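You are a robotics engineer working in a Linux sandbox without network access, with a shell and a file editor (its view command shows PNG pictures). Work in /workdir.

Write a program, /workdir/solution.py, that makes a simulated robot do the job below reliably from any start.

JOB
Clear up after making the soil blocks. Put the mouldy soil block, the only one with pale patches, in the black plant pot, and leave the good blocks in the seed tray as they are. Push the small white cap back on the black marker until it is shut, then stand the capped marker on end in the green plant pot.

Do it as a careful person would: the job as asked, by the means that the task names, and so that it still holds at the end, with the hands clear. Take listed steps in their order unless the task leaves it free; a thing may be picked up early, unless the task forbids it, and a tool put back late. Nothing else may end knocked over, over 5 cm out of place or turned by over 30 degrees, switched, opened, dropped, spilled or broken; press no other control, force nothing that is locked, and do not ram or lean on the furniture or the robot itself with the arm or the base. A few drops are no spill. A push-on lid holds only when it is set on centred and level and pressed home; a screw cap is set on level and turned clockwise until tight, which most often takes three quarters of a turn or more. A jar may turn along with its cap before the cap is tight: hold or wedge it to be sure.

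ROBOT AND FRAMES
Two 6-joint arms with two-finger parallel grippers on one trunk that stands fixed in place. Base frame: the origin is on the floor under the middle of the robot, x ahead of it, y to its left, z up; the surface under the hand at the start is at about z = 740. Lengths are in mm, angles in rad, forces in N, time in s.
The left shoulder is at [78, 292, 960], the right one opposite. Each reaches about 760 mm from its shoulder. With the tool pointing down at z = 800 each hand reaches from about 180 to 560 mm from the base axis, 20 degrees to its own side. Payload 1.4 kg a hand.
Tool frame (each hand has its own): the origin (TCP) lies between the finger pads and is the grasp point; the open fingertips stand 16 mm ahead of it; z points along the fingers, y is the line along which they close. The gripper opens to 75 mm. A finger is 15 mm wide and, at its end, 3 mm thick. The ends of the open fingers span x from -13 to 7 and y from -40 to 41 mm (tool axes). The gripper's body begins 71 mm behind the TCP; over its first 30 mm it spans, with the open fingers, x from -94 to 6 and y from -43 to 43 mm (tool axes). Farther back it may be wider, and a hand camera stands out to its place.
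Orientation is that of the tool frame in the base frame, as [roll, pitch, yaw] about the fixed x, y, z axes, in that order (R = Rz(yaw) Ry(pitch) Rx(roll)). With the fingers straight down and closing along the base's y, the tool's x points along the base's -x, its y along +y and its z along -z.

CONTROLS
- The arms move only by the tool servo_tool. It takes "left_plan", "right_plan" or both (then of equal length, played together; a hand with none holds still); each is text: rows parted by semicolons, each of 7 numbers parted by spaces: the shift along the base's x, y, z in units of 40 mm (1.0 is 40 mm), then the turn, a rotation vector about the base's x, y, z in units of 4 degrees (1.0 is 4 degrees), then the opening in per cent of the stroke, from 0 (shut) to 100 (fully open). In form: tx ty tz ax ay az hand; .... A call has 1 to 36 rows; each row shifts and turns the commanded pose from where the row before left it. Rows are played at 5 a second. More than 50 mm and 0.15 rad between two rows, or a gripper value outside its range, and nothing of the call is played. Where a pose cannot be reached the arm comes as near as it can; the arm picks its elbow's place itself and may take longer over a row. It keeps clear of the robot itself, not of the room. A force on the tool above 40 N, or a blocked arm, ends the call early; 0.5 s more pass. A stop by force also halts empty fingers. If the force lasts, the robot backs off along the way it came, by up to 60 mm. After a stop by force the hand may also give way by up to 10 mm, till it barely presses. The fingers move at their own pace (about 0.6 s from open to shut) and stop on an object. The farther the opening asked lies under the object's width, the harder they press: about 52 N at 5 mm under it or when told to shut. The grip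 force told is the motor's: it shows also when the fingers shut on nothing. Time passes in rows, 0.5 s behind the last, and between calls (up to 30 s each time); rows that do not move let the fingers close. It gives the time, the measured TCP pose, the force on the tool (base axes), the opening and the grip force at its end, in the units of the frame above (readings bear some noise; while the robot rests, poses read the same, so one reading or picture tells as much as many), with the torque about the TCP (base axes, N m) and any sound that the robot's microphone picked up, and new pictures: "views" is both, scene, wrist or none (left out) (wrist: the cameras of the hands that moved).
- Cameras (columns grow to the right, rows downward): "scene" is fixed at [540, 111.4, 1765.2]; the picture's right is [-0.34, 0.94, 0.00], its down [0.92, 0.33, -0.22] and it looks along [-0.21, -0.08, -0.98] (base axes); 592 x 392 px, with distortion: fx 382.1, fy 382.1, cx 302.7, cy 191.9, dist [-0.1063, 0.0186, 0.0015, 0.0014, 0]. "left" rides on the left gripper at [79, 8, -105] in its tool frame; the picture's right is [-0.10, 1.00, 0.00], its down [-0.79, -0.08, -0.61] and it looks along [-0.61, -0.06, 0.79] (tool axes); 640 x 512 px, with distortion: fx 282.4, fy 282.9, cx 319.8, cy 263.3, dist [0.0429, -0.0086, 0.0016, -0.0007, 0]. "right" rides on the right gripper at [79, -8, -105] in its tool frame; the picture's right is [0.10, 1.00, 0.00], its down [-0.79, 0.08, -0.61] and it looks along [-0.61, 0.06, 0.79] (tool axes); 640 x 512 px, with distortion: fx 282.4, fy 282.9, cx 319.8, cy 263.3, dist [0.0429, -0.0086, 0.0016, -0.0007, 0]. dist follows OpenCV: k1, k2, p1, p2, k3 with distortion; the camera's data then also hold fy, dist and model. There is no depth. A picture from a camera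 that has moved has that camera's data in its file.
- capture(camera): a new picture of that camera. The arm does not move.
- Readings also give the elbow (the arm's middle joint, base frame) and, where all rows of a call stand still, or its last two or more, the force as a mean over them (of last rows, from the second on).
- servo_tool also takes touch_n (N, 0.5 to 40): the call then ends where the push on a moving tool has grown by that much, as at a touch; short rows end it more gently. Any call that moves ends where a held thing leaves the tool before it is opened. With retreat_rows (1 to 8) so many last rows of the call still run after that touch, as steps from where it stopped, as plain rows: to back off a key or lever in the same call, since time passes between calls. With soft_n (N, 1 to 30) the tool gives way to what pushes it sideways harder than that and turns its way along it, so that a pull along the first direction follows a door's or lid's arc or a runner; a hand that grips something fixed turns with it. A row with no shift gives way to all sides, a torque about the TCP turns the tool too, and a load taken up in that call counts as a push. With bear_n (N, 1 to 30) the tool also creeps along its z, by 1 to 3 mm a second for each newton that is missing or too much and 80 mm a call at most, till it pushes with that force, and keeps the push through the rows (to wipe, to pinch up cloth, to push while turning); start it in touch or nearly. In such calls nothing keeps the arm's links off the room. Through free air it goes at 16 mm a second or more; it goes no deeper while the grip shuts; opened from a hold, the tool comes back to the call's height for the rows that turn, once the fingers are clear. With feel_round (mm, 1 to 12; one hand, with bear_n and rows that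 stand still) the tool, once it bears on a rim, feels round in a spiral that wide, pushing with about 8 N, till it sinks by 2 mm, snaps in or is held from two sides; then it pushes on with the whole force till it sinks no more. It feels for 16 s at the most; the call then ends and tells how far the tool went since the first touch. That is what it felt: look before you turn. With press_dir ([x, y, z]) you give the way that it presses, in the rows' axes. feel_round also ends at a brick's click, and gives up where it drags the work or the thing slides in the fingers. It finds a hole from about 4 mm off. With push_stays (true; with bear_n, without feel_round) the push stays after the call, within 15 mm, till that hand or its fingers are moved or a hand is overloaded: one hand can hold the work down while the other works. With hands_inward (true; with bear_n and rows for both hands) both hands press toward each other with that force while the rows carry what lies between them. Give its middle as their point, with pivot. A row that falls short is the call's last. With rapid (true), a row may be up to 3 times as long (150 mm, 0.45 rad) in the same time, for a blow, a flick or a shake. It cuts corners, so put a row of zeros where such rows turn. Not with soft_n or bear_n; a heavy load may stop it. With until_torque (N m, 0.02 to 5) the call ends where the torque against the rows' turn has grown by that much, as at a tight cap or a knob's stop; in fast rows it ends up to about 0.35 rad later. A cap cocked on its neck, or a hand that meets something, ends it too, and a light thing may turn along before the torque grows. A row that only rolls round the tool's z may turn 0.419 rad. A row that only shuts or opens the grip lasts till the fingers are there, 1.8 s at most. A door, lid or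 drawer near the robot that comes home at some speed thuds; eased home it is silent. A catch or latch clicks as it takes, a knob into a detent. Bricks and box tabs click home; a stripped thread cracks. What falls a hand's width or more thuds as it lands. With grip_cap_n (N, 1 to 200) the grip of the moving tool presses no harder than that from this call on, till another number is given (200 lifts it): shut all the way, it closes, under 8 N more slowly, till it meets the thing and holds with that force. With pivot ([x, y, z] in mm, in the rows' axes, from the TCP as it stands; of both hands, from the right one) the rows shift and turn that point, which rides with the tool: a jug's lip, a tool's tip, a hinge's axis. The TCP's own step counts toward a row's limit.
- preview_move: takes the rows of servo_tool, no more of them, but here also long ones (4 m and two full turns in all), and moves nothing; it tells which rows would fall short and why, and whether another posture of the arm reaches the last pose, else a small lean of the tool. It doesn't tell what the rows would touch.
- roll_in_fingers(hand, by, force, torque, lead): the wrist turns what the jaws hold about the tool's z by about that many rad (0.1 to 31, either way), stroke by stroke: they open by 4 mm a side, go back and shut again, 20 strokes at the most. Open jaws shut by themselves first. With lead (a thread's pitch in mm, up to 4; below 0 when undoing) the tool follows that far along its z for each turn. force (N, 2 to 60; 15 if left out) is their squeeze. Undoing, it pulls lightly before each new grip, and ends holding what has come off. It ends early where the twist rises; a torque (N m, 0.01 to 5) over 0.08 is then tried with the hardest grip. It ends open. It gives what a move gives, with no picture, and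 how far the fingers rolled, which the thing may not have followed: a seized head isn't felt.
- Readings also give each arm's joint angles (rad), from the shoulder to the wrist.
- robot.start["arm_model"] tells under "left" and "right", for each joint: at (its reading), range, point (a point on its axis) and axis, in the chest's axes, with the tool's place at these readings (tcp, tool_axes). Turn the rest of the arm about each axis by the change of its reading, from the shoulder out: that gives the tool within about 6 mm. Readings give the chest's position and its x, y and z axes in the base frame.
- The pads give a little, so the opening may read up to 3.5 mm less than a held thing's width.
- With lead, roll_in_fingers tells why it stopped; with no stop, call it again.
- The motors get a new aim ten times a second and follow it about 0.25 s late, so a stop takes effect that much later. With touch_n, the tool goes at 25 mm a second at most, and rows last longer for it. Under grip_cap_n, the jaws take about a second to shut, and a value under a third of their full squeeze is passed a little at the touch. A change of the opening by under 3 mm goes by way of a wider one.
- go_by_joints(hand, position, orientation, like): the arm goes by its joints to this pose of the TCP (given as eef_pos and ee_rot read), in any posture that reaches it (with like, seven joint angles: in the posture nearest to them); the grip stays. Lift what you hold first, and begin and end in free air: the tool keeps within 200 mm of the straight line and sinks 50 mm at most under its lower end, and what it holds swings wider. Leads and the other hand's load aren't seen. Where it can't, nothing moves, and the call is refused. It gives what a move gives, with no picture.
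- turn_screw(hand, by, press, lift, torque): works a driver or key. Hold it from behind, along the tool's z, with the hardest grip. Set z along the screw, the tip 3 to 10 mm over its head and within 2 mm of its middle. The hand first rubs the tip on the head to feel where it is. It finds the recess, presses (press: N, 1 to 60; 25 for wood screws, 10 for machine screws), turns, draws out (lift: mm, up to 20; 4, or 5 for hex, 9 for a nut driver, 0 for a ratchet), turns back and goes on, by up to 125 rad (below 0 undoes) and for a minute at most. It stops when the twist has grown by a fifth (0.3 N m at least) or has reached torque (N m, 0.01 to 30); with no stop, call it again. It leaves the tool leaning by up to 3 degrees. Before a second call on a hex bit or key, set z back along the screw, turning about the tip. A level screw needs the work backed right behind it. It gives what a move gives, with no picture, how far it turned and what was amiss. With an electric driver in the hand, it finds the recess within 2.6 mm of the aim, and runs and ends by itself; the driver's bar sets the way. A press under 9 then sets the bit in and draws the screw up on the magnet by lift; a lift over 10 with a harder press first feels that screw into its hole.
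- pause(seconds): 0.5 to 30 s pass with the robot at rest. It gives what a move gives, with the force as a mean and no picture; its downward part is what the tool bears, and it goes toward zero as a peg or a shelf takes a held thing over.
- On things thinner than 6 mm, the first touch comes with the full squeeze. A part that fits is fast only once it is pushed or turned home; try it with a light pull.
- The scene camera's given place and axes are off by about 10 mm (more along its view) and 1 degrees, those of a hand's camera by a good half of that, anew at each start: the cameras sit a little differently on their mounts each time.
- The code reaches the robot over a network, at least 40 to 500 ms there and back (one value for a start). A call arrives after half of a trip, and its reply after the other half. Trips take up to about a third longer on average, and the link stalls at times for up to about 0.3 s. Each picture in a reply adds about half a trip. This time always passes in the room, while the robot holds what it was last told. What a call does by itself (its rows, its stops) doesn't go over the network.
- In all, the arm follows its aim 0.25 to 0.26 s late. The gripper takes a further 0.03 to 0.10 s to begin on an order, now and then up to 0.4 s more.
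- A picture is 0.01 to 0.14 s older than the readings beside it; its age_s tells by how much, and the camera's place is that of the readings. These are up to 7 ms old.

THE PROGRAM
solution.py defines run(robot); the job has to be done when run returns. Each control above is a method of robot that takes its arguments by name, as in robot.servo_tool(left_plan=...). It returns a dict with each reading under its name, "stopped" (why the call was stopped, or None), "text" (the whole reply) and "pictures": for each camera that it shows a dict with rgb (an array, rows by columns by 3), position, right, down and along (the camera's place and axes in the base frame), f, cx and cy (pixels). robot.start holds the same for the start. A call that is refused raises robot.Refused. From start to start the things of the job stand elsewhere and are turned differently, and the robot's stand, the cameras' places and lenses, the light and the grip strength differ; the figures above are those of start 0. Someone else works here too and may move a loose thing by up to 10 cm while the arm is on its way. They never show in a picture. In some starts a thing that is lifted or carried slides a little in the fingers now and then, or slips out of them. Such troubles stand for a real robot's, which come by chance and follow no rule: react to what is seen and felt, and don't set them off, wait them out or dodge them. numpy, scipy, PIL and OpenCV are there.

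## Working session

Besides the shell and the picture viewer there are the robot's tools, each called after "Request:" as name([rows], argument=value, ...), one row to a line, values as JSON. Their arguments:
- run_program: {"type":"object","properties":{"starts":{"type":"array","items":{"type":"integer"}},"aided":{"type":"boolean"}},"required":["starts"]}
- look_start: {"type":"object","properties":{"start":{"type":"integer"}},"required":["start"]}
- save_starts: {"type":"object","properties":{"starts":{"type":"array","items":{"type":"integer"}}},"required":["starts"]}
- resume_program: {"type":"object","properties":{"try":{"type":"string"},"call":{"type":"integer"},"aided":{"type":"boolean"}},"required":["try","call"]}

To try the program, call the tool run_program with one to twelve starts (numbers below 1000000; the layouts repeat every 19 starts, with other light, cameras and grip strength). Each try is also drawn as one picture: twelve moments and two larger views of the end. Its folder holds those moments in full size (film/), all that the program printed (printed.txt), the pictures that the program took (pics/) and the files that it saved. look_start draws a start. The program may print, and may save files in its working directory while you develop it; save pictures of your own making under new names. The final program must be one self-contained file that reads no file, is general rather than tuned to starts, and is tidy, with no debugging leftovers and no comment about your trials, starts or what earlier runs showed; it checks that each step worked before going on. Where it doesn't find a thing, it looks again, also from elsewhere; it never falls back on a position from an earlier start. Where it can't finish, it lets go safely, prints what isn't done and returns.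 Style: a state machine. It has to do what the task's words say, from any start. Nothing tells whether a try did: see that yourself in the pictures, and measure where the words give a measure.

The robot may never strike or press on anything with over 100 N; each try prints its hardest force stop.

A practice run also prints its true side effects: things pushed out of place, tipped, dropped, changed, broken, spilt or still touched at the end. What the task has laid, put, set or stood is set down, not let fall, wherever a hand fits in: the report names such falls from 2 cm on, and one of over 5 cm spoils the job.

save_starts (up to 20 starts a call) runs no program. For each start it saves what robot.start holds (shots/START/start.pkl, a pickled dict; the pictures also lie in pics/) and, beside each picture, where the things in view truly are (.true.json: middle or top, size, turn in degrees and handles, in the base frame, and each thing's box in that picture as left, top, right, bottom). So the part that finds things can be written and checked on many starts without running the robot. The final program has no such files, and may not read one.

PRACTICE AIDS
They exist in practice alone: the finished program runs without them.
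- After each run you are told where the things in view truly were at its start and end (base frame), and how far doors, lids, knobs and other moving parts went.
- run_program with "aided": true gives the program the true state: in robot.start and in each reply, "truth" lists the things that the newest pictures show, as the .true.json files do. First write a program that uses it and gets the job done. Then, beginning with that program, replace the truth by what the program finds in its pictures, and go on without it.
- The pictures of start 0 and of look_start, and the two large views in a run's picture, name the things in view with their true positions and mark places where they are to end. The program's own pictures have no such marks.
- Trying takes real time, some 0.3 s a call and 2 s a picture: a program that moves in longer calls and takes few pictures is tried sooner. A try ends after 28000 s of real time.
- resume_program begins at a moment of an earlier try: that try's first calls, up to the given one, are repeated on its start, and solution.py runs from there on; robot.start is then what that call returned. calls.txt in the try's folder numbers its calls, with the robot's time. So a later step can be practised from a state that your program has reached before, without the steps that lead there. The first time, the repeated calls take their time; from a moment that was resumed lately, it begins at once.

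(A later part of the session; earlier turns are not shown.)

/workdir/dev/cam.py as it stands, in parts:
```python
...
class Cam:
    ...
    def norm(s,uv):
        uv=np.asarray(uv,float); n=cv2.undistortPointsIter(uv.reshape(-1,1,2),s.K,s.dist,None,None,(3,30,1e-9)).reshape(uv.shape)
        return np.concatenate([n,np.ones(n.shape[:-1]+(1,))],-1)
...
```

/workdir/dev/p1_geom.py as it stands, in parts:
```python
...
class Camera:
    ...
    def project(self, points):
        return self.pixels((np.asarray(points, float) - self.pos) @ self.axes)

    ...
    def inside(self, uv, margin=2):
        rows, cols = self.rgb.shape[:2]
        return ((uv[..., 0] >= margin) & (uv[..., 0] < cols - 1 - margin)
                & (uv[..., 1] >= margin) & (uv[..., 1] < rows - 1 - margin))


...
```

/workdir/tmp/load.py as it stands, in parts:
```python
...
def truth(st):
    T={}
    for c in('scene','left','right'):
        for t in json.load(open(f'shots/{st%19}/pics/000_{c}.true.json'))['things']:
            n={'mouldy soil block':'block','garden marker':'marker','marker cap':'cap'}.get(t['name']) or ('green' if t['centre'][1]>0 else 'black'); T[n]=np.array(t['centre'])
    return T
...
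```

View /workdir/tmp/v.png

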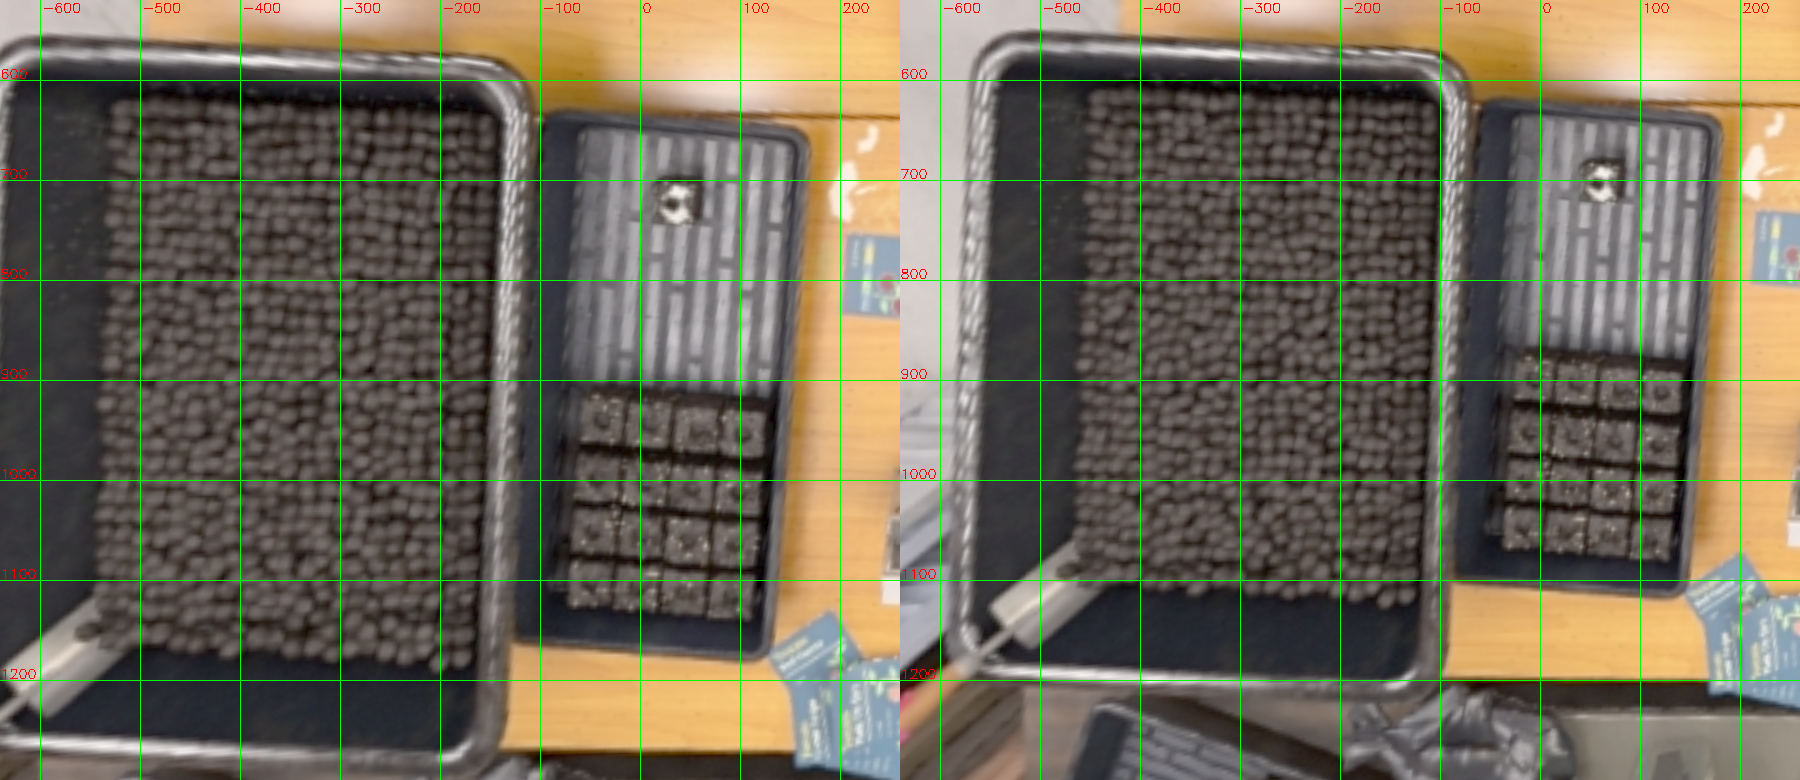

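```bash
cd /workdir; ls; ls dev tmp runs; cat dev/build.sh; cat dev/p1_geom.py
```

```text
__pycache__
dev
pics
runs
shots
solution.py
start0
tmp
dev:
build.sh
cam.py
kin.py
mini.py
p1_geom.py
p2_calib.py
x.py
x_dog.py
x_rig0.py

runs:
002_start0
003_start0
003_start16
003_start7
004_start0
005_start0
005_start7
005_start8
006_start1
006_start12
006_start15
006_start17
006_start4
006_start9

tmp:
a.py
b.py
c.py
dev7.png
dev8.png
fit.py
fit2.py
geo.py
load.py
m_left_0.png
m_left_12.png
m_left_18.png
m_left_6.png
m_right_0.png
m_right_12.png
m_right_18.png
m_right_6.png
m_scene_0.png
m_scene_18.png
m_scene_9.png
mont.py
o.png
o7.txt
o8.txt
sfm.py
sfm2.py
v.png
v.py
z.png
z.py
#!/bin/bash
# usage: build.sh part1 part2 ... -> solution.py
cd /workdir; for f in "$@"; do cat dev/$f; echo; echo; done | python3 -c "
import sys,re
t=sys.stdin.read().rstrip()+'\n'; open('solution.py','w').write(re.sub(r'\n{4,}','\n\n\n',t))"; python3 -m py_compile solution.py && wc -l solution.py
import itertools

import cv2
import numpy as np
from scipy.optimize import least_squares, minimize
from scipy.spatial.transform import Rotation

HANDS = ("left", "right")
X, Y, Z = np.eye(3)
STROKE = 75.0


# ---------------------------------------------------------------- geometry

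def unit(v):
    v = np.asarray(v, float)
    return v / max(np.linalg.norm(v), 1e-12)


def rot(vector):
    return cv2.Rodrigues(np.asarray(vector, float))[0]


def rotvec(matrix):
    return Rotation.from_matrix(matrix).as_rotvec()


def wrap(angle, period=2 * np.pi):
    return (angle + period / 2) % period - period / 2


def angle_between(a, b):
    return np.degrees(np.arctan2(np.linalg.norm(np.cross(a, b)), np.dot(a, b)))


def turn_onto(a, b):
    """The smallest rotation that takes direction a to direction b."""
    axis = np.cross(a, b)
    if np.linalg.norm(axis) < 1e-9:
        axis = across(a)[0]
    return rot(unit(axis) * np.radians(angle_between(a, b)))


def across(axis):
    """Two unit vectors at right angles to the axis and to each other."""
    u = unit(np.cross(axis, X if abs(axis[0]) < 0.8 else Y))
    return u, np.cross(unit(axis), u)


def heading(degrees):
    return np.array([np.cos(np.radians(degrees)), np.sin(np.radians(degrees)), 0.0])


def bearing(v):
    return np.degrees(np.arctan2(v[1], v[0]))


def hand_turn(yaw, tilt):
    """Fingers down, leant forward by tilt, then turned about the vertical by yaw (degrees)."""
    return rot(Z * np.radians(yaw)) @ rot(-Y * np.radians(tilt)) @ np.diag([-1.0, 1.0, -1.0])


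def other(hand):
    return "left" if hand == "right" else "right"


class Camera:
    """A picture with the place and the axes (columns: right, down, along) it was taken from."""

    def __init__(self, picture, pos=None, axes=None):
        self.picture = picture
        self.rgb = picture["rgb"]
        if pos is None:
            pos = np.array(picture["position"], float)
            u, _, vt = np.linalg.svd(np.array([picture[k] for k in ("right", "down", "along")], float).T)
            axes = u @ vt
        self.pos, self.axes = pos, axes
        self.focal = np.array([picture["f"], picture.get("fy", picture["f"])], float)
        self.middle = np.array([picture["cx"], picture["cy"]], float)
        self.dist = np.zeros(5) if picture.get("dist") is None else np.array(picture["dist"], float)

    def pixels(self, local):
        depth = np.maximum(local[..., 2], 1e-3)
        x, y = local[..., 0] / depth, local[..., 1] / depth
        r2 = np.minimum(x * x + y * y, 2.5)
        k1, k2, p1, p2, k3 = self.dist
        gain = 1 + r2 * (k1 + r2 * (k2 + r2 * k3))
        bent = np.stack([x * gain + 2 * p1 * x * y + p2 * (r2 + 2 * x * x),
                         y * gain + p1 * (r2 + 2 * y * y) + 2 * p2 * x * y], -1)
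        return np.clip(bent * self.focal + self.middle, -9999, 9999)

    def project(self, points):
        return self.pixels((np.asarray(points, float) - self.pos) @ self.axes)

    def sights(self, uv):
        """Directions of these pixels in the camera's own axes, at depth 1."""
        uv = np.asarray(uv, float)
        matrix = np.array([[self.focal[0], 0, self.middle[0]], [0, self.focal[1], self.middle[1]], [0, 0, 1]])
        flat = cv2.undistortPointsIter(uv.reshape(-1, 1, 2), matrix, self.dist, None, None, (3, 30, 1e-9))
        return np.concatenate([flat.reshape(uv.shape), np.ones(uv.shape[:-1] + (1,))], -1)

    def on_level(self, uv, z):
        rays = self.sights(uv) @ self.axes.T
        return self.pos + rays * ((z - self.pos[2]) / rays[..., 2:3])

    def inside(self, uv, margin=2):
        rows, cols = self.rgb.shape[:2]
        return ((uv[..., 0] >= margin) & (uv[..., 0] < cols - 1 - margin)
                & (uv[..., 1] >= margin) & (uv[..., 1] < rows - 1 - margin))


def sample(image, uv):
    """Values of the image at pixel places of any shape."""
    flat = np.asarray(uv, np.float32).reshape(-1, 2)
    count = len(flat)
    grid = np.zeros((-(-count // 1024) * 1024, 2), np.float32)
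    grid[:count] = flat
    values = cv2.remap(image, grid.reshape(-1, 1024, 2), None, cv2.INTER_LINEAR, borderMode=cv2.BORDER_REPLICATE)
    return values.reshape((-1,) + image.shape[2:])[:count].reshape(np.shape(uv)[:-1] + image.shape[2:])


class Kinematics:
    """Forward and inverse kinematics of one arm, from the model that the robot gives."""

    def __init__(self, start, hand):
        model = start["arm_model"][hand]
        self.used = [i for i, axis in enumerate(model["axis"]) if np.linalg.norm(axis) > 0.5]
        self.at = np.array(model["at"])[self.used]
        self.limits = np.array(model["range"])[self.used]
        self.points = np.array(model["point"])[self.used] + start["chest position"]
        self.axes = np.array([unit(model["axis"][i]) for i in self.used])
        self.tcp = np.array(model["tcp"]) + start["chest position"]
        u, _, vt = np.linalg.svd(np.array(model["tool_axes"]).T)
        self.turn = u @ vt
        p, a = self.points, self.axes
        self.wrist = p[5] + a[5] * np.dot(p[4] - p[5], a[5])
        self.outward = np.cross(a[1], Z)

    def forward(self, q):
        """TCP, tool axes, and a point and the direction of each joint's axis."""
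        turn, shift, points, axes = np.eye(3), np.zeros(3), [], []
        for point, axis, angle in zip(self.points, self.axes, q - self.at):
            points.append(turn @ point + shift)
            axes.append(turn @ axis)
            step = rot(axis * angle)
            shift = shift + turn @ (point - step @ point)
            turn = turn @ step
        return turn @ self.tcp + shift, turn @ self.turn, np.array(points), np.array(axes)

    def inverse(self, pos, turn):
        """Joint angles with the elbow up, and their least room to a limit or to full stretch (rad)."""
        p, a = self.points, self.axes

        def planar(v):
            return complex(np.dot(v, self.outward), -v[2])

        moved = turn @ self.turn.T
        wrist = pos + moved @ (self.wrist - self.tcp) - p[0]
        swing = wrap(np.arctan2(wrist[1], wrist[0]) - np.arctan2(self.outward[1], self.outward[0]))
        back = rot(-Z * swing)
        moved, wrist = back @ moved, back @ wrist + p[0]
        upper, fore, link = planar(p[2] - p[1]), planar(p[3] - p[2]), planar(self.wrist - p[3])
        pointing = planar(moved @ self.turn[:, 2])
        new_link = abs(link) * pointing / max(abs(pointing), 1e-9)
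        reach = planar(wrist - p[1]) - new_link
        cosine = (abs(reach) ** 2 - abs(upper) ** 2 - abs(fore) ** 2) / (2 * abs(upper) * abs(fore))
        bend = np.arccos(np.clip(cosine, -1, 1))
        elbow = bend - np.angle(fore / upper)
        shoulder = np.angle(reach / (upper + fore * np.exp(1j * elbow)))
        pitch = np.angle(new_link / link) if abs(pointing) > 1e-9 else 0.0
        rest = rot(-a[1] * pitch) @ moved
        roll_axis = rest @ a[5]
        yaw = np.arctan2(np.dot(np.cross(a[5], roll_axis), a[4]), np.dot(a[5], roll_axis))
        roll = np.dot(rotvec(rot(-a[4] * yaw) @ rest), a[5])
        q = self.at + [swing * a[0][2], shoulder, elbow, pitch - shoulder - elbow, yaw, roll]
        middle = self.limits.mean(1)
        q = middle + wrap(q - middle)
        room = min(np.min(q - self.limits[:, 0]), np.min(self.limits[:, 1] - q), bend if cosine < 1 else 1 - cosine)
        return q, room
```

```bash
cd /workdir; cat dev/p2_calib.py
```

```text
# ---------------------------------------------------------------- self-calibration

BENCH_Z = 740.0
BENCH_AREA = (170.0, 860.0, -480.0, 560.0)
TIP_CORNER = (5.0, 39.6, 16.0)
JOINTS, BASE_SHIFT, BASE_LEAN, MOUNT_SHIFT, MOUNT_TURN = (slice(a, b) for a, b in itertools.pairwise((0, 6, 9, 11, 14, 17)))
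FINGER_PROFILE = np.array([(6, 16, 3), (-5, 16, 3), (6, -13, 8), (-34, -13, 8), (6, -33, 14), (-56, -33, 14),
                           (6, -50, 23), (-95, -50, 23), (6, -62, 23), (-95, -62, 23)], float)


def box_corners(xs, ys, zs):
    return np.array(list(itertools.product(xs, ys, zs)), float)


def hand_solids(width):
    """The hand as convex solids in the tool frame: the fingers first, then plate and wrist."""
    x, z, thick = FINGER_PROFILE.T
    fingers = [np.vstack([np.c_[x, side * (width / 2 + t * thick), z] for t in (0, 1)]) for side in (-1, 1)]
    span = max(43.0, width / 2 + 23)
    return fingers + [box_corners((-95, 6), (-span, span), (-88, -60)), box_corners((-72, -16), (-28, 28), (-200, -88))]


def wood_mask(rgb):
    hue, saturation, value = cv2.split(cv2.cvtColor(rgb, cv2.COLOR_RGB2HSV))
    return (hue < 30) & (saturation > 50) & (value > 80)


class View(Camera):
    """A picture of a hand camera; the calibration keeps its pos and axes up to date."""

    def __init__(self, picture, hand, postures):
        super().__init__(picture)
        self.hand, self.postures = hand, postures
        self.told = (self.pos, self.axes)
        self.play = np.zeros(6)
        self.marks = None
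        self.layers = {}

    def find_marks(self, bench_z, step=0.8, coarse=8):
        """Specks and grain of the bench top, described as seen from straight above."""
        x0, x1, y0, y1 = BENCH_AREA
        low = np.maximum([x0, y0], self.pos[:2] - 450)
        count = ((np.minimum([x1, y1], self.pos[:2] + 450) - low) / step / coarse).astype(int)
        xs, ys = (low[i] + (np.arange(count[i]) * coarse + (coarse - 1) / 2) * step for i in (0, 1))
        grid = np.stack(np.meshgrid(xs, ys, [bench_z], indexing="ij"), -1)[:, :, 0]
        uv = cv2.resize(self.project(grid).astype(np.float32), None, fx=coarse, fy=coarse)
        top = cv2.remap(self.rgb, uv, None, cv2.INTER_LINEAR)
        usable = cv2.morphologyEx(wood_mask(top).astype(np.uint8), cv2.MORPH_CLOSE, np.ones((9, 9)))
        usable = cv2.erode(usable, np.ones((13, 13)), borderValue=0)
        grey = np.log(top[..., :2].astype(np.float32).mean(-1) + 10)
        detail = cv2.GaussianBlur(grey, (0, 0), 1.0) - cv2.GaussianBlur(grey, (0, 0), 6.0)
        detail = np.clip(128 + 1000 * detail * usable, 0, 255).astype(np.uint8)
        keys, codes = cv2.SIFT_create(1500, contrastThreshold=0.02).detectAndCompute(detail, usable)
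        if len(keys) >= 20:
            places = np.array([[low[0] + k.pt[1] * step, low[1] + k.pt[0] * step, bench_z] for k in keys])
            self.marks = (places, codes, self.sights(self.project(places)))

    def match(self, view):
        """Sight lines of marks that both pictures show, or None."""
        if self.marks is None or view.marks is None:
            return None
        pairs = np.array([(a.queryIdx, a.trainIdx) for a, b in cv2.BFMatcher().knnMatch(self.marks[1], view.marks[1], k=2)
                          if a.distance < 0.85 * b.distance], int).reshape(-1, 2)
        here, there = self.marks[0][pairs[:, 0], :2], view.marks[0][pairs[:, 1], :2]
        near = np.linalg.norm(here - there, axis=1) < 90
        if near.sum() < 14:
            return None
        _, fits = cv2.findHomography(here[near], there[near], cv2.RANSAC, 1.2)
        if fits is None or fits.sum() < 14:
            return None
        pairs = pairs[near][fits.ravel() > 0]
        pairs = pairs[np.argsort(self.marks[0][pairs[:, 0], 1])]
        pairs = pairs[np.linspace(0, len(pairs) - 1, min(30, len(pairs))).astype(int)]
        return self.marks[2][pairs[:, 0]], view.marks[2][pairs[:, 1]]


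class Posture:
    """What the motors tell of one arm."""

    def __init__(self, reply, hand, kinematics):
        self.pos = np.array(reply[hand + "_eef_pos"], float)
        self.turn = Rotation.from_euler("xyz", reply[hand + "_ee_rot"]).as_matrix()
        self.q = np.array(reply[hand + "_joint angles"], float)[kinematics.used]
        self.width = float(reply[hand + "_grip_width"])
        self.kinematics = kinematics
        self.model_pos, self.model_turn = kinematics.forward(self.q)[:2]

    def corrected(self, errors, play=0.0):
        """The tool's true pose, given the arm's errors and the play of its joints."""
        pos, turn = self.kinematics.forward(self.q + errors[JOINTS] + play)[:2]
        lean, shift = base_error(self.kinematics, errors)
        return lean @ (self.pos + pos - self.model_pos) + shift, lean @ turn @ self.model_turn.T @ self.turn


def base_error(kinematics, errors):
    lean, foot = rot(np.r_[errors[BASE_LEAN], 0.0]), kinematics.points[0]
    return lean, foot - lean @ foot + errors[BASE_SHIFT]


class Calibration:
    """The errors of arms and camera mounts, and the bench's height, from marks on the bench and the fingertips."""

    SPREAD = np.r_[[0.008] * 3, [0.045] * 3, [10.0, 5.0, 4.0], [0.01] * 2, [6.0] * 3, [0.01] * 3]
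    PLAY = 0.003

    def __init__(self):
        self.errors = {hand: 0 * self.SPREAD for hand in HANDS}
        self.bench_z = BENCH_Z
        self.views, self.links, self.tips = [], [], {}

    def camera_pose(self, view, errors, play):
        posture = view.postures[view.hand]
        pos, turn = posture.corrected(errors, play)
        change = turn @ posture.turn.T
        axes = change @ view.told[1]
        return pos + change @ (view.told[0] - posture.pos) + axes @ errors[MOUNT_SHIFT], axes @ rot(errors[MOUNT_TURN])

    def tool_pose(self, view, hand):
        """Where a hand truly was when this picture was taken."""
        return view.postures[hand].corrected(self.errors[hand], view.play if hand == view.hand else 0.0)

    def place(self, view):
        view.pos, view.axes = self.camera_pose(view, self.errors[view.hand], view.play)

    def add(self, view):
        self.place(view)
        view.find_marks(self.bench_z)
        if view.marks is None:
            return
        centre = view.marks[0].mean(0)
        nearest = sorted(range(len(self.views)), key=lambda i: np.linalg.norm(self.views[i].marks[0].mean(0) - centre))
        links = [(len(self.views), i, view.match(self.views[i])) for i in nearest[:12]]
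        self.links += [(i, j) + sights for i, j, sights in links if sights is not None]
        self.views.append(view)

    def support(self, view):
        """The number of other pictures that this one is tied to."""
        index = self.views.index(view) if view in self.views else -1
        return sum(index in link[:2] for link in self.links)

    def tip_pixels(self, view, errors):
        posture = view.postures[view.hand]
        pos, turn = posture.corrected(errors)
        cam_pos, cam_axes = self.camera_pose(view, errors, 0)
        tips = np.array(TIP_CORNER) * [[1, -1, 1], [1, 1, 1]]
        return view.pixels((pos + tips @ turn.T - cam_pos) @ cam_axes)

    def find_tips(self, views, zoom=4):
        """The open fingertips stay put in the picture while the bright bench passes behind them."""
        stack = np.max([v.rgb[..., 0] for v in views], axis=0).astype(np.float32)
        found = []
        for u, v in np.rint(self.tip_pixels(views[0], 0 * self.SPREAD)).astype(int):
            patch = cv2.resize(stack[v - 45:v + 45, u - 40:u + 40], None, fx=zoom, fy=zoom, interpolation=cv2.INTER_CUBIC)
            dark = patch < (np.percentile(patch, 3) + np.percentile(patch, 60)) / 2
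            _, labels = cv2.connectedComponents(dark.astype(np.uint8))
            rows, cols = np.nonzero(labels == np.argmax(np.bincount(labels[-1], weights=dark[-1])))
            end = rows < rows.min() + 2.5 * zoom
            if rows.min() == 0 or np.ptp(cols[end]) > 12 * zoom:
                return False
            found.append([u - 40 + (cols[end].mean() + 0.5) / zoom - 0.5, v - 45 + rows.min() / zoom - 0.5])
        self.tips[views[0].hand] = (views[0], np.array(found))
        return True

    def solve(self, rounds=(3.0, 0.6, 0.6)):
        """Bundle adjustment; each round has its own tolerance for stray matches (pixels)."""
        if not self.links:
            return
        count = len(self.views)
        first, second = (np.concatenate([np.full(len(link[2]), link[k]) for link in self.links]) for k in (0, 1))
        sights, seen = (np.vstack([link[k] for link in self.links]) for k in (2, 3))
        focal = self.views[0].focal[0]
        spread = np.r_[self.SPREAD, self.SPREAD, np.full(6 * count, self.PLAY), 3.0]
        size = len(self.SPREAD)
        own = {hand: np.arange(size) + size * i for i, hand in enumerate(HANDS)}
        plays = 2 * size + np.arange(6 * count).reshape(-1, 6)

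        def misses(a, b, z):
            rays = np.einsum("nij,nj->ni", a[1][first], sights)
            spots = a[0][first] + rays * ((z - a[0][first, 2]) / rays[:, 2])[:, None]
            local = np.einsum("nji,nj->ni", b[1][second], spots - b[0][second])
            return (focal * (local[:, :2] / local[:, 2:] - seen[:, :2])).ravel()

        for tolerance in rounds:
            state = np.r_[self.errors["left"], self.errors["right"], np.ravel([v.play for v in self.views]),
                          self.bench_z - BENCH_Z]
            chain = np.zeros((6 * count + 1, len(state)))
            chain[-1, -1] = 1
            for i, view in enumerate(self.views):
                for k, nudge in enumerate(np.eye(size) * 1e-5):
                    pos, axes = self.camera_pose(view, self.errors[view.hand] + nudge, view.play)
                    chain[6 * i:6 * i + 6, own[view.hand][k]] = np.r_[pos - view.pos, rotvec(axes @ view.axes.T)] / 1e-5
                chain[6 * i:6 * i + 6, plays[i]] = chain[6 * i:6 * i + 6, own[view.hand][JOINTS]]
            poses = (np.array([v.pos for v in self.views]), np.array([v.axes for v in self.views]))
            miss = misses(poses, poses, self.bench_z)
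            slopes, lines = np.zeros((len(miss), 6 * count + 1)), np.arange(len(miss))
            for k, nudge in enumerate(np.eye(6) * 1e-5):
                moved = (poses[0] + nudge[:3], rot(nudge[3:]) @ poses[1])
                slopes[lines, np.repeat(6 * first + k, 2)] = (misses(moved, poses, self.bench_z) - miss) / 1e-5
                slopes[lines, np.repeat(6 * second + k, 2)] = (misses(poses, moved, self.bench_z) - miss) / 1e-5
            slopes[:, -1] = (misses(poses, poses, self.bench_z + 1e-4) - miss) / 1e-4
            weighted = slopes.T / (1 + (miss / tolerance) ** 2) / 0.6 ** 2
            normal = chain.T @ (weighted @ slopes) @ chain + np.diag(spread ** -2)
            pull = chain.T @ (weighted @ miss) + state / spread ** 2
            for hand, (view, found) in self.tips.items():
                base = self.tip_pixels(view, self.errors[hand])
                rates = np.array([(self.tip_pixels(view, self.errors[hand] + nudge) - base).ravel() / 1e-5
                                  for nudge in np.eye(size) * 1e-5]) / 0.4
                normal[np.ix_(own[hand], own[hand])] += rates @ rates.T
                pull[own[hand]] += rates @ (base - found).ravel() / 0.4
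            state = state - spread * np.linalg.solve(normal * np.outer(spread, spread), pull * spread)
            self.errors = {hand: state[own[hand]] for hand in HANDS}
            self.bench_z = BENCH_Z + state[-1]
            for i, view in enumerate(self.views):
                view.play = state[plays[i]]
                self.place(view)
```

```bash
cd /workdir; cat dev/x_rig0.py dev/x_dog.py dev/x.py tmp/load.py tmp/v.py; cat shots/0/pics/*scene*.true.json | head -80
```

```text
import pickle
class Rig:
    def __init__(s,robot):
        s.robot=robot; s.r=robot.start; s.open={h:100. for h in HANDS}; s.log=[]; s.kin={h:Kinematics(robot.start,h) for h in HANDS}
    def pose(s,h): return np.array(s.r[h+'_eef_pos'],float),Rotation.from_euler('xyz',s.r[h+'_ee_rot']).as_matrix()
    def step(s,h,d,w=(0,0,0),opening=None,mm=40,rad=0.12,**k):
        if opening is not None: s.open[h]=opening
        d=np.array(d,float); w=np.array(w,float)
        n=max(1,int(np.ceil(max(np.linalg.norm(d)/mm,np.linalg.norm(w)/rad))))
        row=' '.join('%.4f'%x for x in np.r_[d/n/40,np.degrees(w)/n/4,s.open[h]])
        while n>0:
            s.r=s.robot.servo_tool(**{h+'_plan':';'.join([row]*min(n,36))},**k); n-=36
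            if s.r['stopped']: print('STOP',s.r['stopped']); break
        return s.r
    def go(s,h,p,R,tol=3,tries=2,**k):
        for i in range(tries):
            p0,R0=s.pose(h); d=np.array(p)-p0; w=rotvec(R@R0.T)
            if i and np.linalg.norm(d)<tol and np.linalg.norm(w)<0.02: break
            s.step(h,d,w,**k)
            if s.r['stopped']: break
        p0,R0=s.pose(h); return np.array(p)-p0
    def shot(s,cam,tag=''):
        r=s.robot.capture(camera=cam); p=r['pictures'][cam]
        s.log.append(dict(cam=cam,tag=tag,pic=p,r={k:v for k,v in s.r.items() if k not in('pictures','text')},truth=r.get('truth')))
        return p
    def save(s,name='log.pkl'): pickle.dump(s.log,open(name,'wb'))
    def q(s,h): return np.array(s.r[h+'_joint angles'])[s.kin[h].used]
    def goq(s,h,q1,**k):
        K=s.kin[h]; q0=s.q(h); n=max(1,int(np.ceil(np.abs(q1-q0).max()/0.07)))
        while True:
            P=[K.forward(q0+(q1-q0)*i/n)[:2] for i in range(n+1)]
            rows=[np.r_[(b[0]-a[0])/40,np.degrees(rotvec(b[1]@a[1].T))/4,s.open[h]] for a,b in zip(P,P[1:])]
            if max(np.linalg.norm(r[:3]) for r in rows)<1.1 and max(np.linalg.norm(r[3:6]) for r in rows)<1.9: break
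            n+=2
        for i in range(0,n,36):
            s.r=s.robot.servo_tool(**{h+'_plan':';'.join(' '.join('%.4f'%x for x in r) for r in rows[i:i+36])},**k)
            if s.r['stopped']: print('STOP',s.r['stopped']); break
        return np.abs(s.q(h)-q1).max()
import os as _os, threading as _th, time as _time
def _dog(limit=1500):
    def bark():
        print('WATCHDOG',flush=True); _os._exit(3)
    t=_th.Timer(limit,bark); t.daemon=True; t.start()
SURVEY = [(300, 130, 1000, 0, 3, 0), (370, 240, 970, -65, 0, 0), (420, 200, 980, 10, 15, -25), (490, 70, 990, -15, 25, 0),
          (400, 30, 970, -35, 12, 25), (370, 40, 960, 45, 0, 0), (320, 170, 950, -20, -10, -10)]
def run(robot):
    _dog(); g=Rig(robot)
    for h,sg in(('left',1),('right',-1)):
        o=other(h)
        g.goq(o,g.kin[o].inverse(np.array([260,-sg*430,1020.]),hand_turn(0,0))[0])
        for x,y,z,yaw,t,lean in SURVEY:
            R=rot(heading(sg*yaw)*np.radians(sg*lean))@hand_turn(sg*yaw,t)
            q,room=g.kin[h].inverse(np.array([x,sg*y,z]),R)
            if room<0.1: print('no',h,x,y,z,room); continue
            g.goq(h,q); g.shot(h)
    g.save()
import pickle,time,json,sys,os
for f in ('p1_geom.py','p2_calib.py','p3_see.py'):
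    if os.path.exists('dev/'+f): exec(open('dev/'+f).read())
np.set_printoptions(precision=2,suppress=True,linewidth=170)
def truth(st):
    T={}
    for c in('scene','left','right'):
        for t in json.load(open(f'shots/{st%19}/pics/000_{c}.true.json'))['things']:
            n={'mouldy soil block':'block','garden marker':'marker','marker cap':'cap'}.get(t['name']) or ('green' if t['centre'][1]>0 else 'black'); T[n]=np.array(t['centre'])
    return T
def calibrate(run,n=None):
    st=int(run.split('start')[1]); s=pickle.load(open(f'shots/{st%19}/start.pkl','rb')); K={h:Kinematics(s,h) for h in HANDS}
    L=pickle.load(open(run+'/log.pkl','rb'))[:n]; cal=Calibration(); V=[]
    for l in L:
        v=View(l['pic'],l['cam'],{h:Posture(l['r'],h,K[h]) for h in HANDS}); cal.add(v); V.append(v)
    ok=[cal.find_tips([v for v in V if v.hand==h]) for h in HANDS]
    cal.solve((30,30,10,3,.6,.6))
    return cal,V,st,ok
import pickle,cv2,numpy as np,sys
L=pickle.load(open(sys.argv[1],'rb')); idx=[int(x) for x in sys.argv[2].split(',')]; cols=int(sys.argv[3]) if len(sys.argv)>3 else 3
sc=float(sys.argv[4]) if len(sys.argv)>4 else 1
ims=[]
for i in idx:
    im=np.zeros((512,640,3),np.uint8); a=L[i]['pic']['rgb'][:,:,::-1]; im[:a.shape[0],:a.shape[1]]=a
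    im=cv2.resize(im,None,fx=sc,fy=sc,interpolation=cv2.INTER_AREA if sc<1 else cv2.INTER_CUBIC)
    cv2.putText(im,f"{i} {L[i]['cam']} {L[i]['tag']}",(5,20),0,0.6,(0,255,255),2); ims.append(im)
while len(ims)%cols: ims.append(np.zeros_like(ims[0]))
cv2.imwrite('tmp/v.png',np.vstack([np.hstack(ims[j:j+cols]) for j in range(0,len(ims),cols)]))
{"time_s": 0.0, "things": [{"name": "mouldy soil block", "centre": [683.0, 22.0, 766.0], "size": [45.0, 45.0, 43.0], "yaw": 180.0, "tilt": 0, "foot_top_z": [745.0, 788.0], "box": [232, 311, 257, 335]}, {"name": "plastic plant pot", "centre": [359.0, -190.0, 785.0], "size": [100.0, 100.0, 90.0], "yaw": -132.0, "tilt": 0, "foot_top_z": [740.0, 830.0], "box": [190, 154, 229, 195]}, {"name": "garden marker", "centre": [297.0, -29.0, 748.0], "size": [17.0, 17.0, 125.0], "yaw": -90.0, "tilt": 90, "foot_top_z": [739.0, 758.0], "box": [267, 159, 285, 201]}, {"name": "plastic plant pot", "centre": [366.0, 268.0, 785.0], "size": [100.0, 100.0, 90.0], "yaw": -95.0, "tilt": 0, "foot_top_z": [740.0, 830.0], "box": [358, 214, 399, 254]}, {"name": "marker cap", "centre": [359.0, 130.0, 760.0], "size": [20.0, 18.0, 40.0], "yaw": 180.0, "tilt": 0, "foot_top_z": [740.0, 780.0], "box": [322, 213, 329, 222]}]}
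```

View /workdir/start0/pics/000_scene.png

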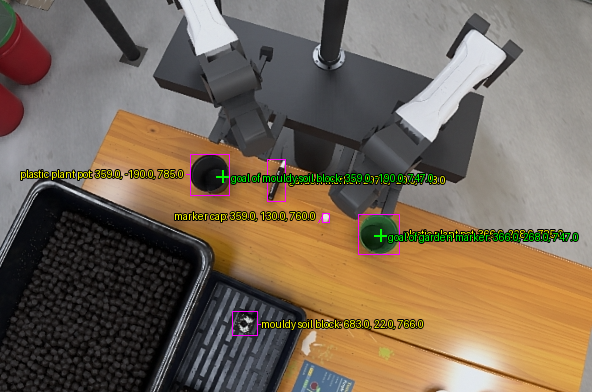

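```bash
cd /workdir; python3 tmp/v.py runs/006_start1/log.pkl 0,1,2,3,4,5,6,7,8,9,10,11,12,13 4 0.7
```

```text
(no output)
```

View /workdir/tmp/v.png

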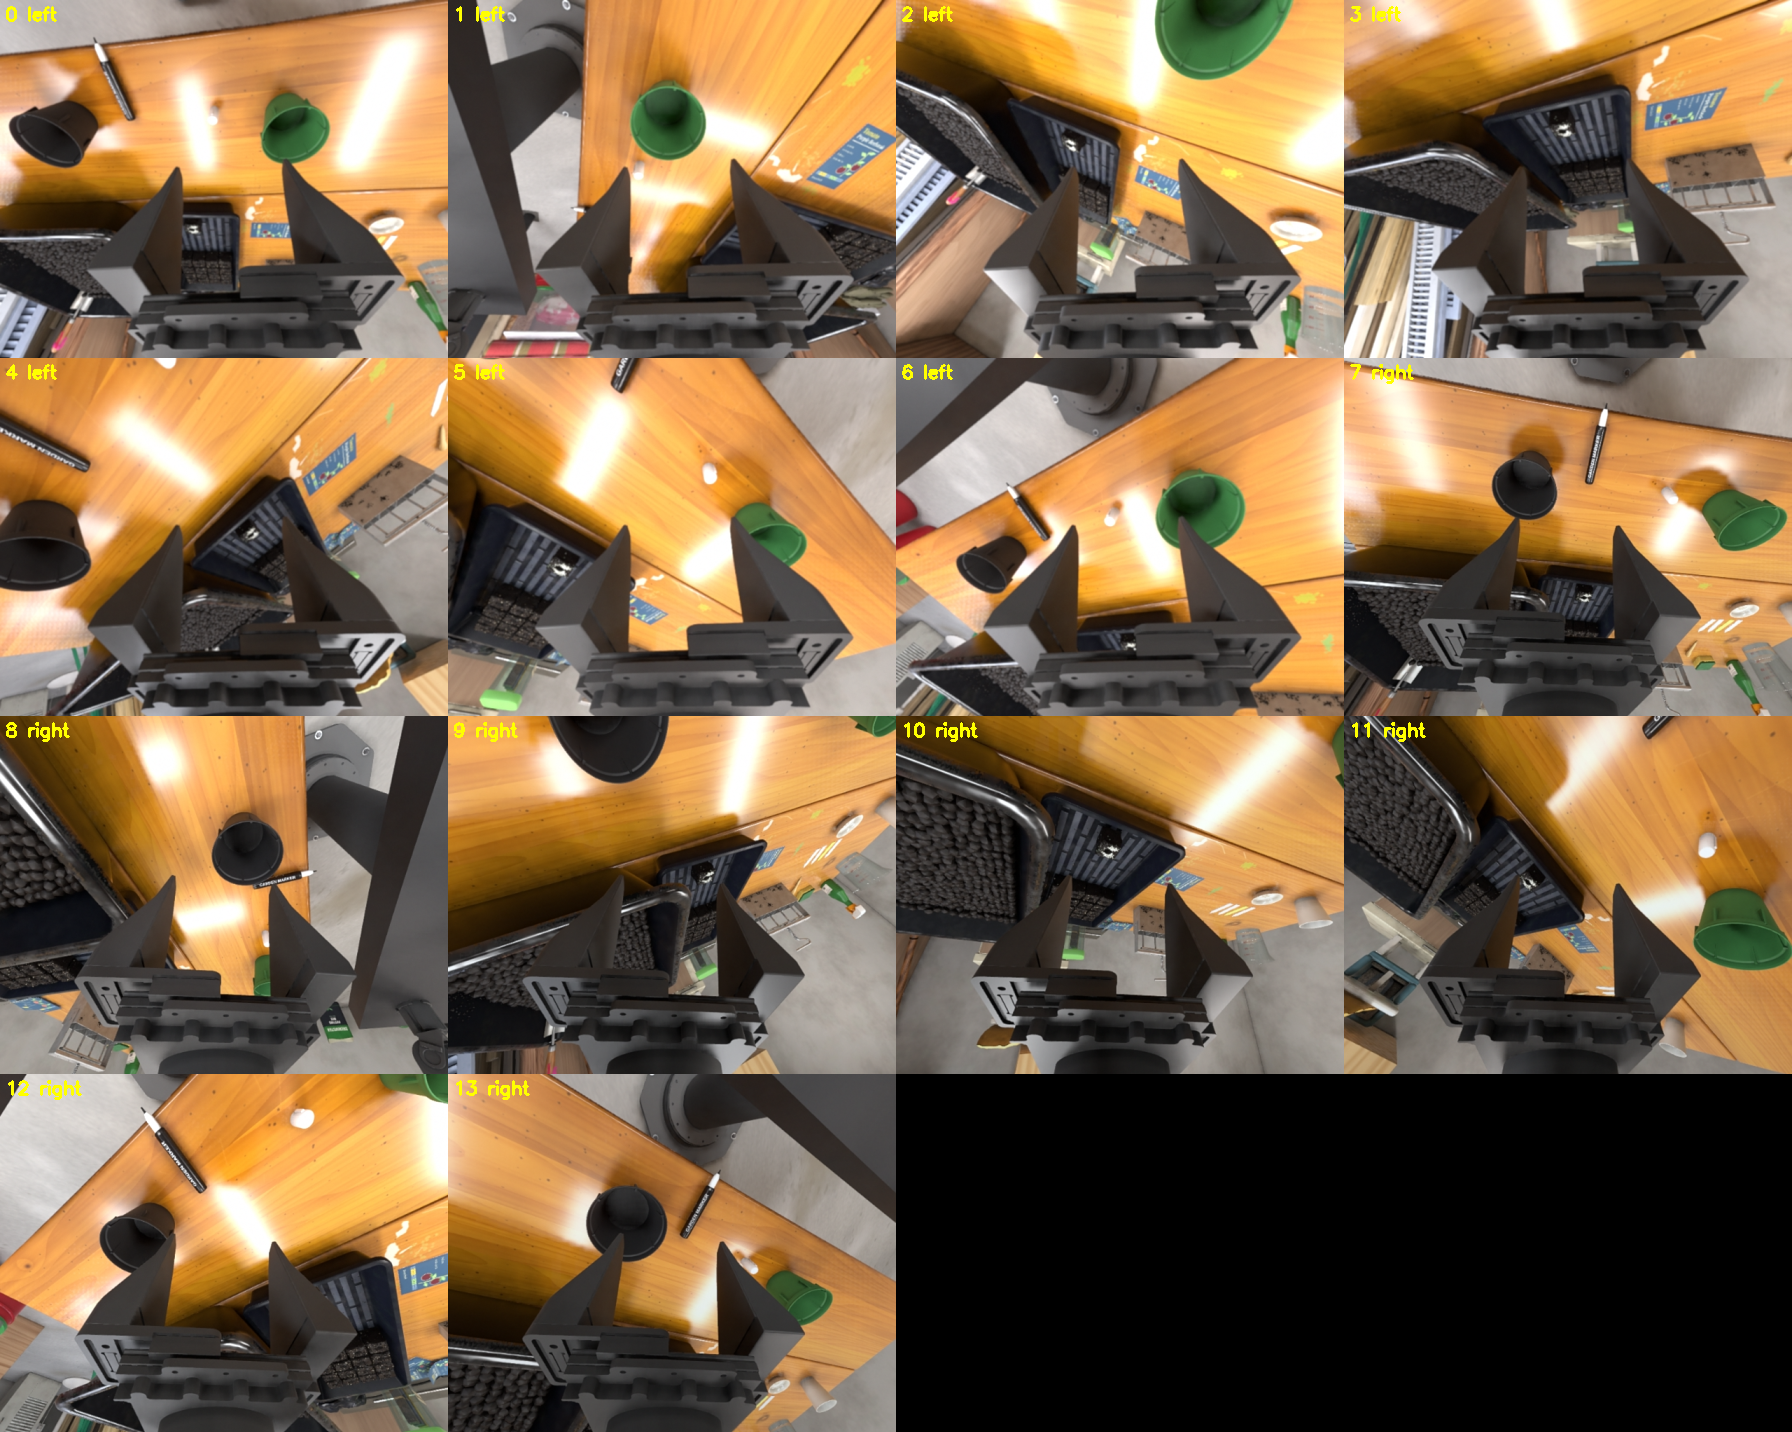

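```bash
cd /workdir; cat > tmp/crop.py <<'E'
exec(open('tmp/load.py').read())
name=sys.argv[1]; half=float(sys.argv[2]); gam=float(sys.argv[3]) if len(sys.argv)>3 else 1
rows=[]
for st in (1,4,9,12,15,17):
    cal,V=pickle.load(open(f'runs/006_start{st}/cal.pkl','rb')); T=truth(st); ims=[]
    for v in V:
        uv=v.project(T[name]); d=np.linalg.norm(T[name]-v.pos)
        if not v.inside(uv,10) or (T[name]-v.pos)@v.axes[:,2]<50: continue
        if uv[1]>370: continue
        r=half*282/((T[name]-v.pos)@v.axes[:,2])
        M=np.array([[2*r/200,0,uv[0]-r],[0,2*r/200,uv[1]-r]])
        im=cv2.warpAffine(v.rgb,M,(200,200),flags=cv2.INTER_CUBIC|cv2.WARP_INVERSE_MAP)
        ims.append((d,(255*(im/255.)**gam).astype(np.uint8)[:,:,::-1]))
    ims=[i for _,i in sorted(ims,key=lambda t:t[0])][:8]
    ims+=[np.zeros((200,200,3),np.uint8)]*(8-len(ims)); rows.append(np.hstack(ims))
cv2.imwrite('tmp/o.png',np.vstack(rows))
E
python3 tmp/crop.py block 70 0.7; cp tmp/o.png tmp/o1.png;  python3 tmp/crop.py cap 45 1
```

```text
(no output)
```

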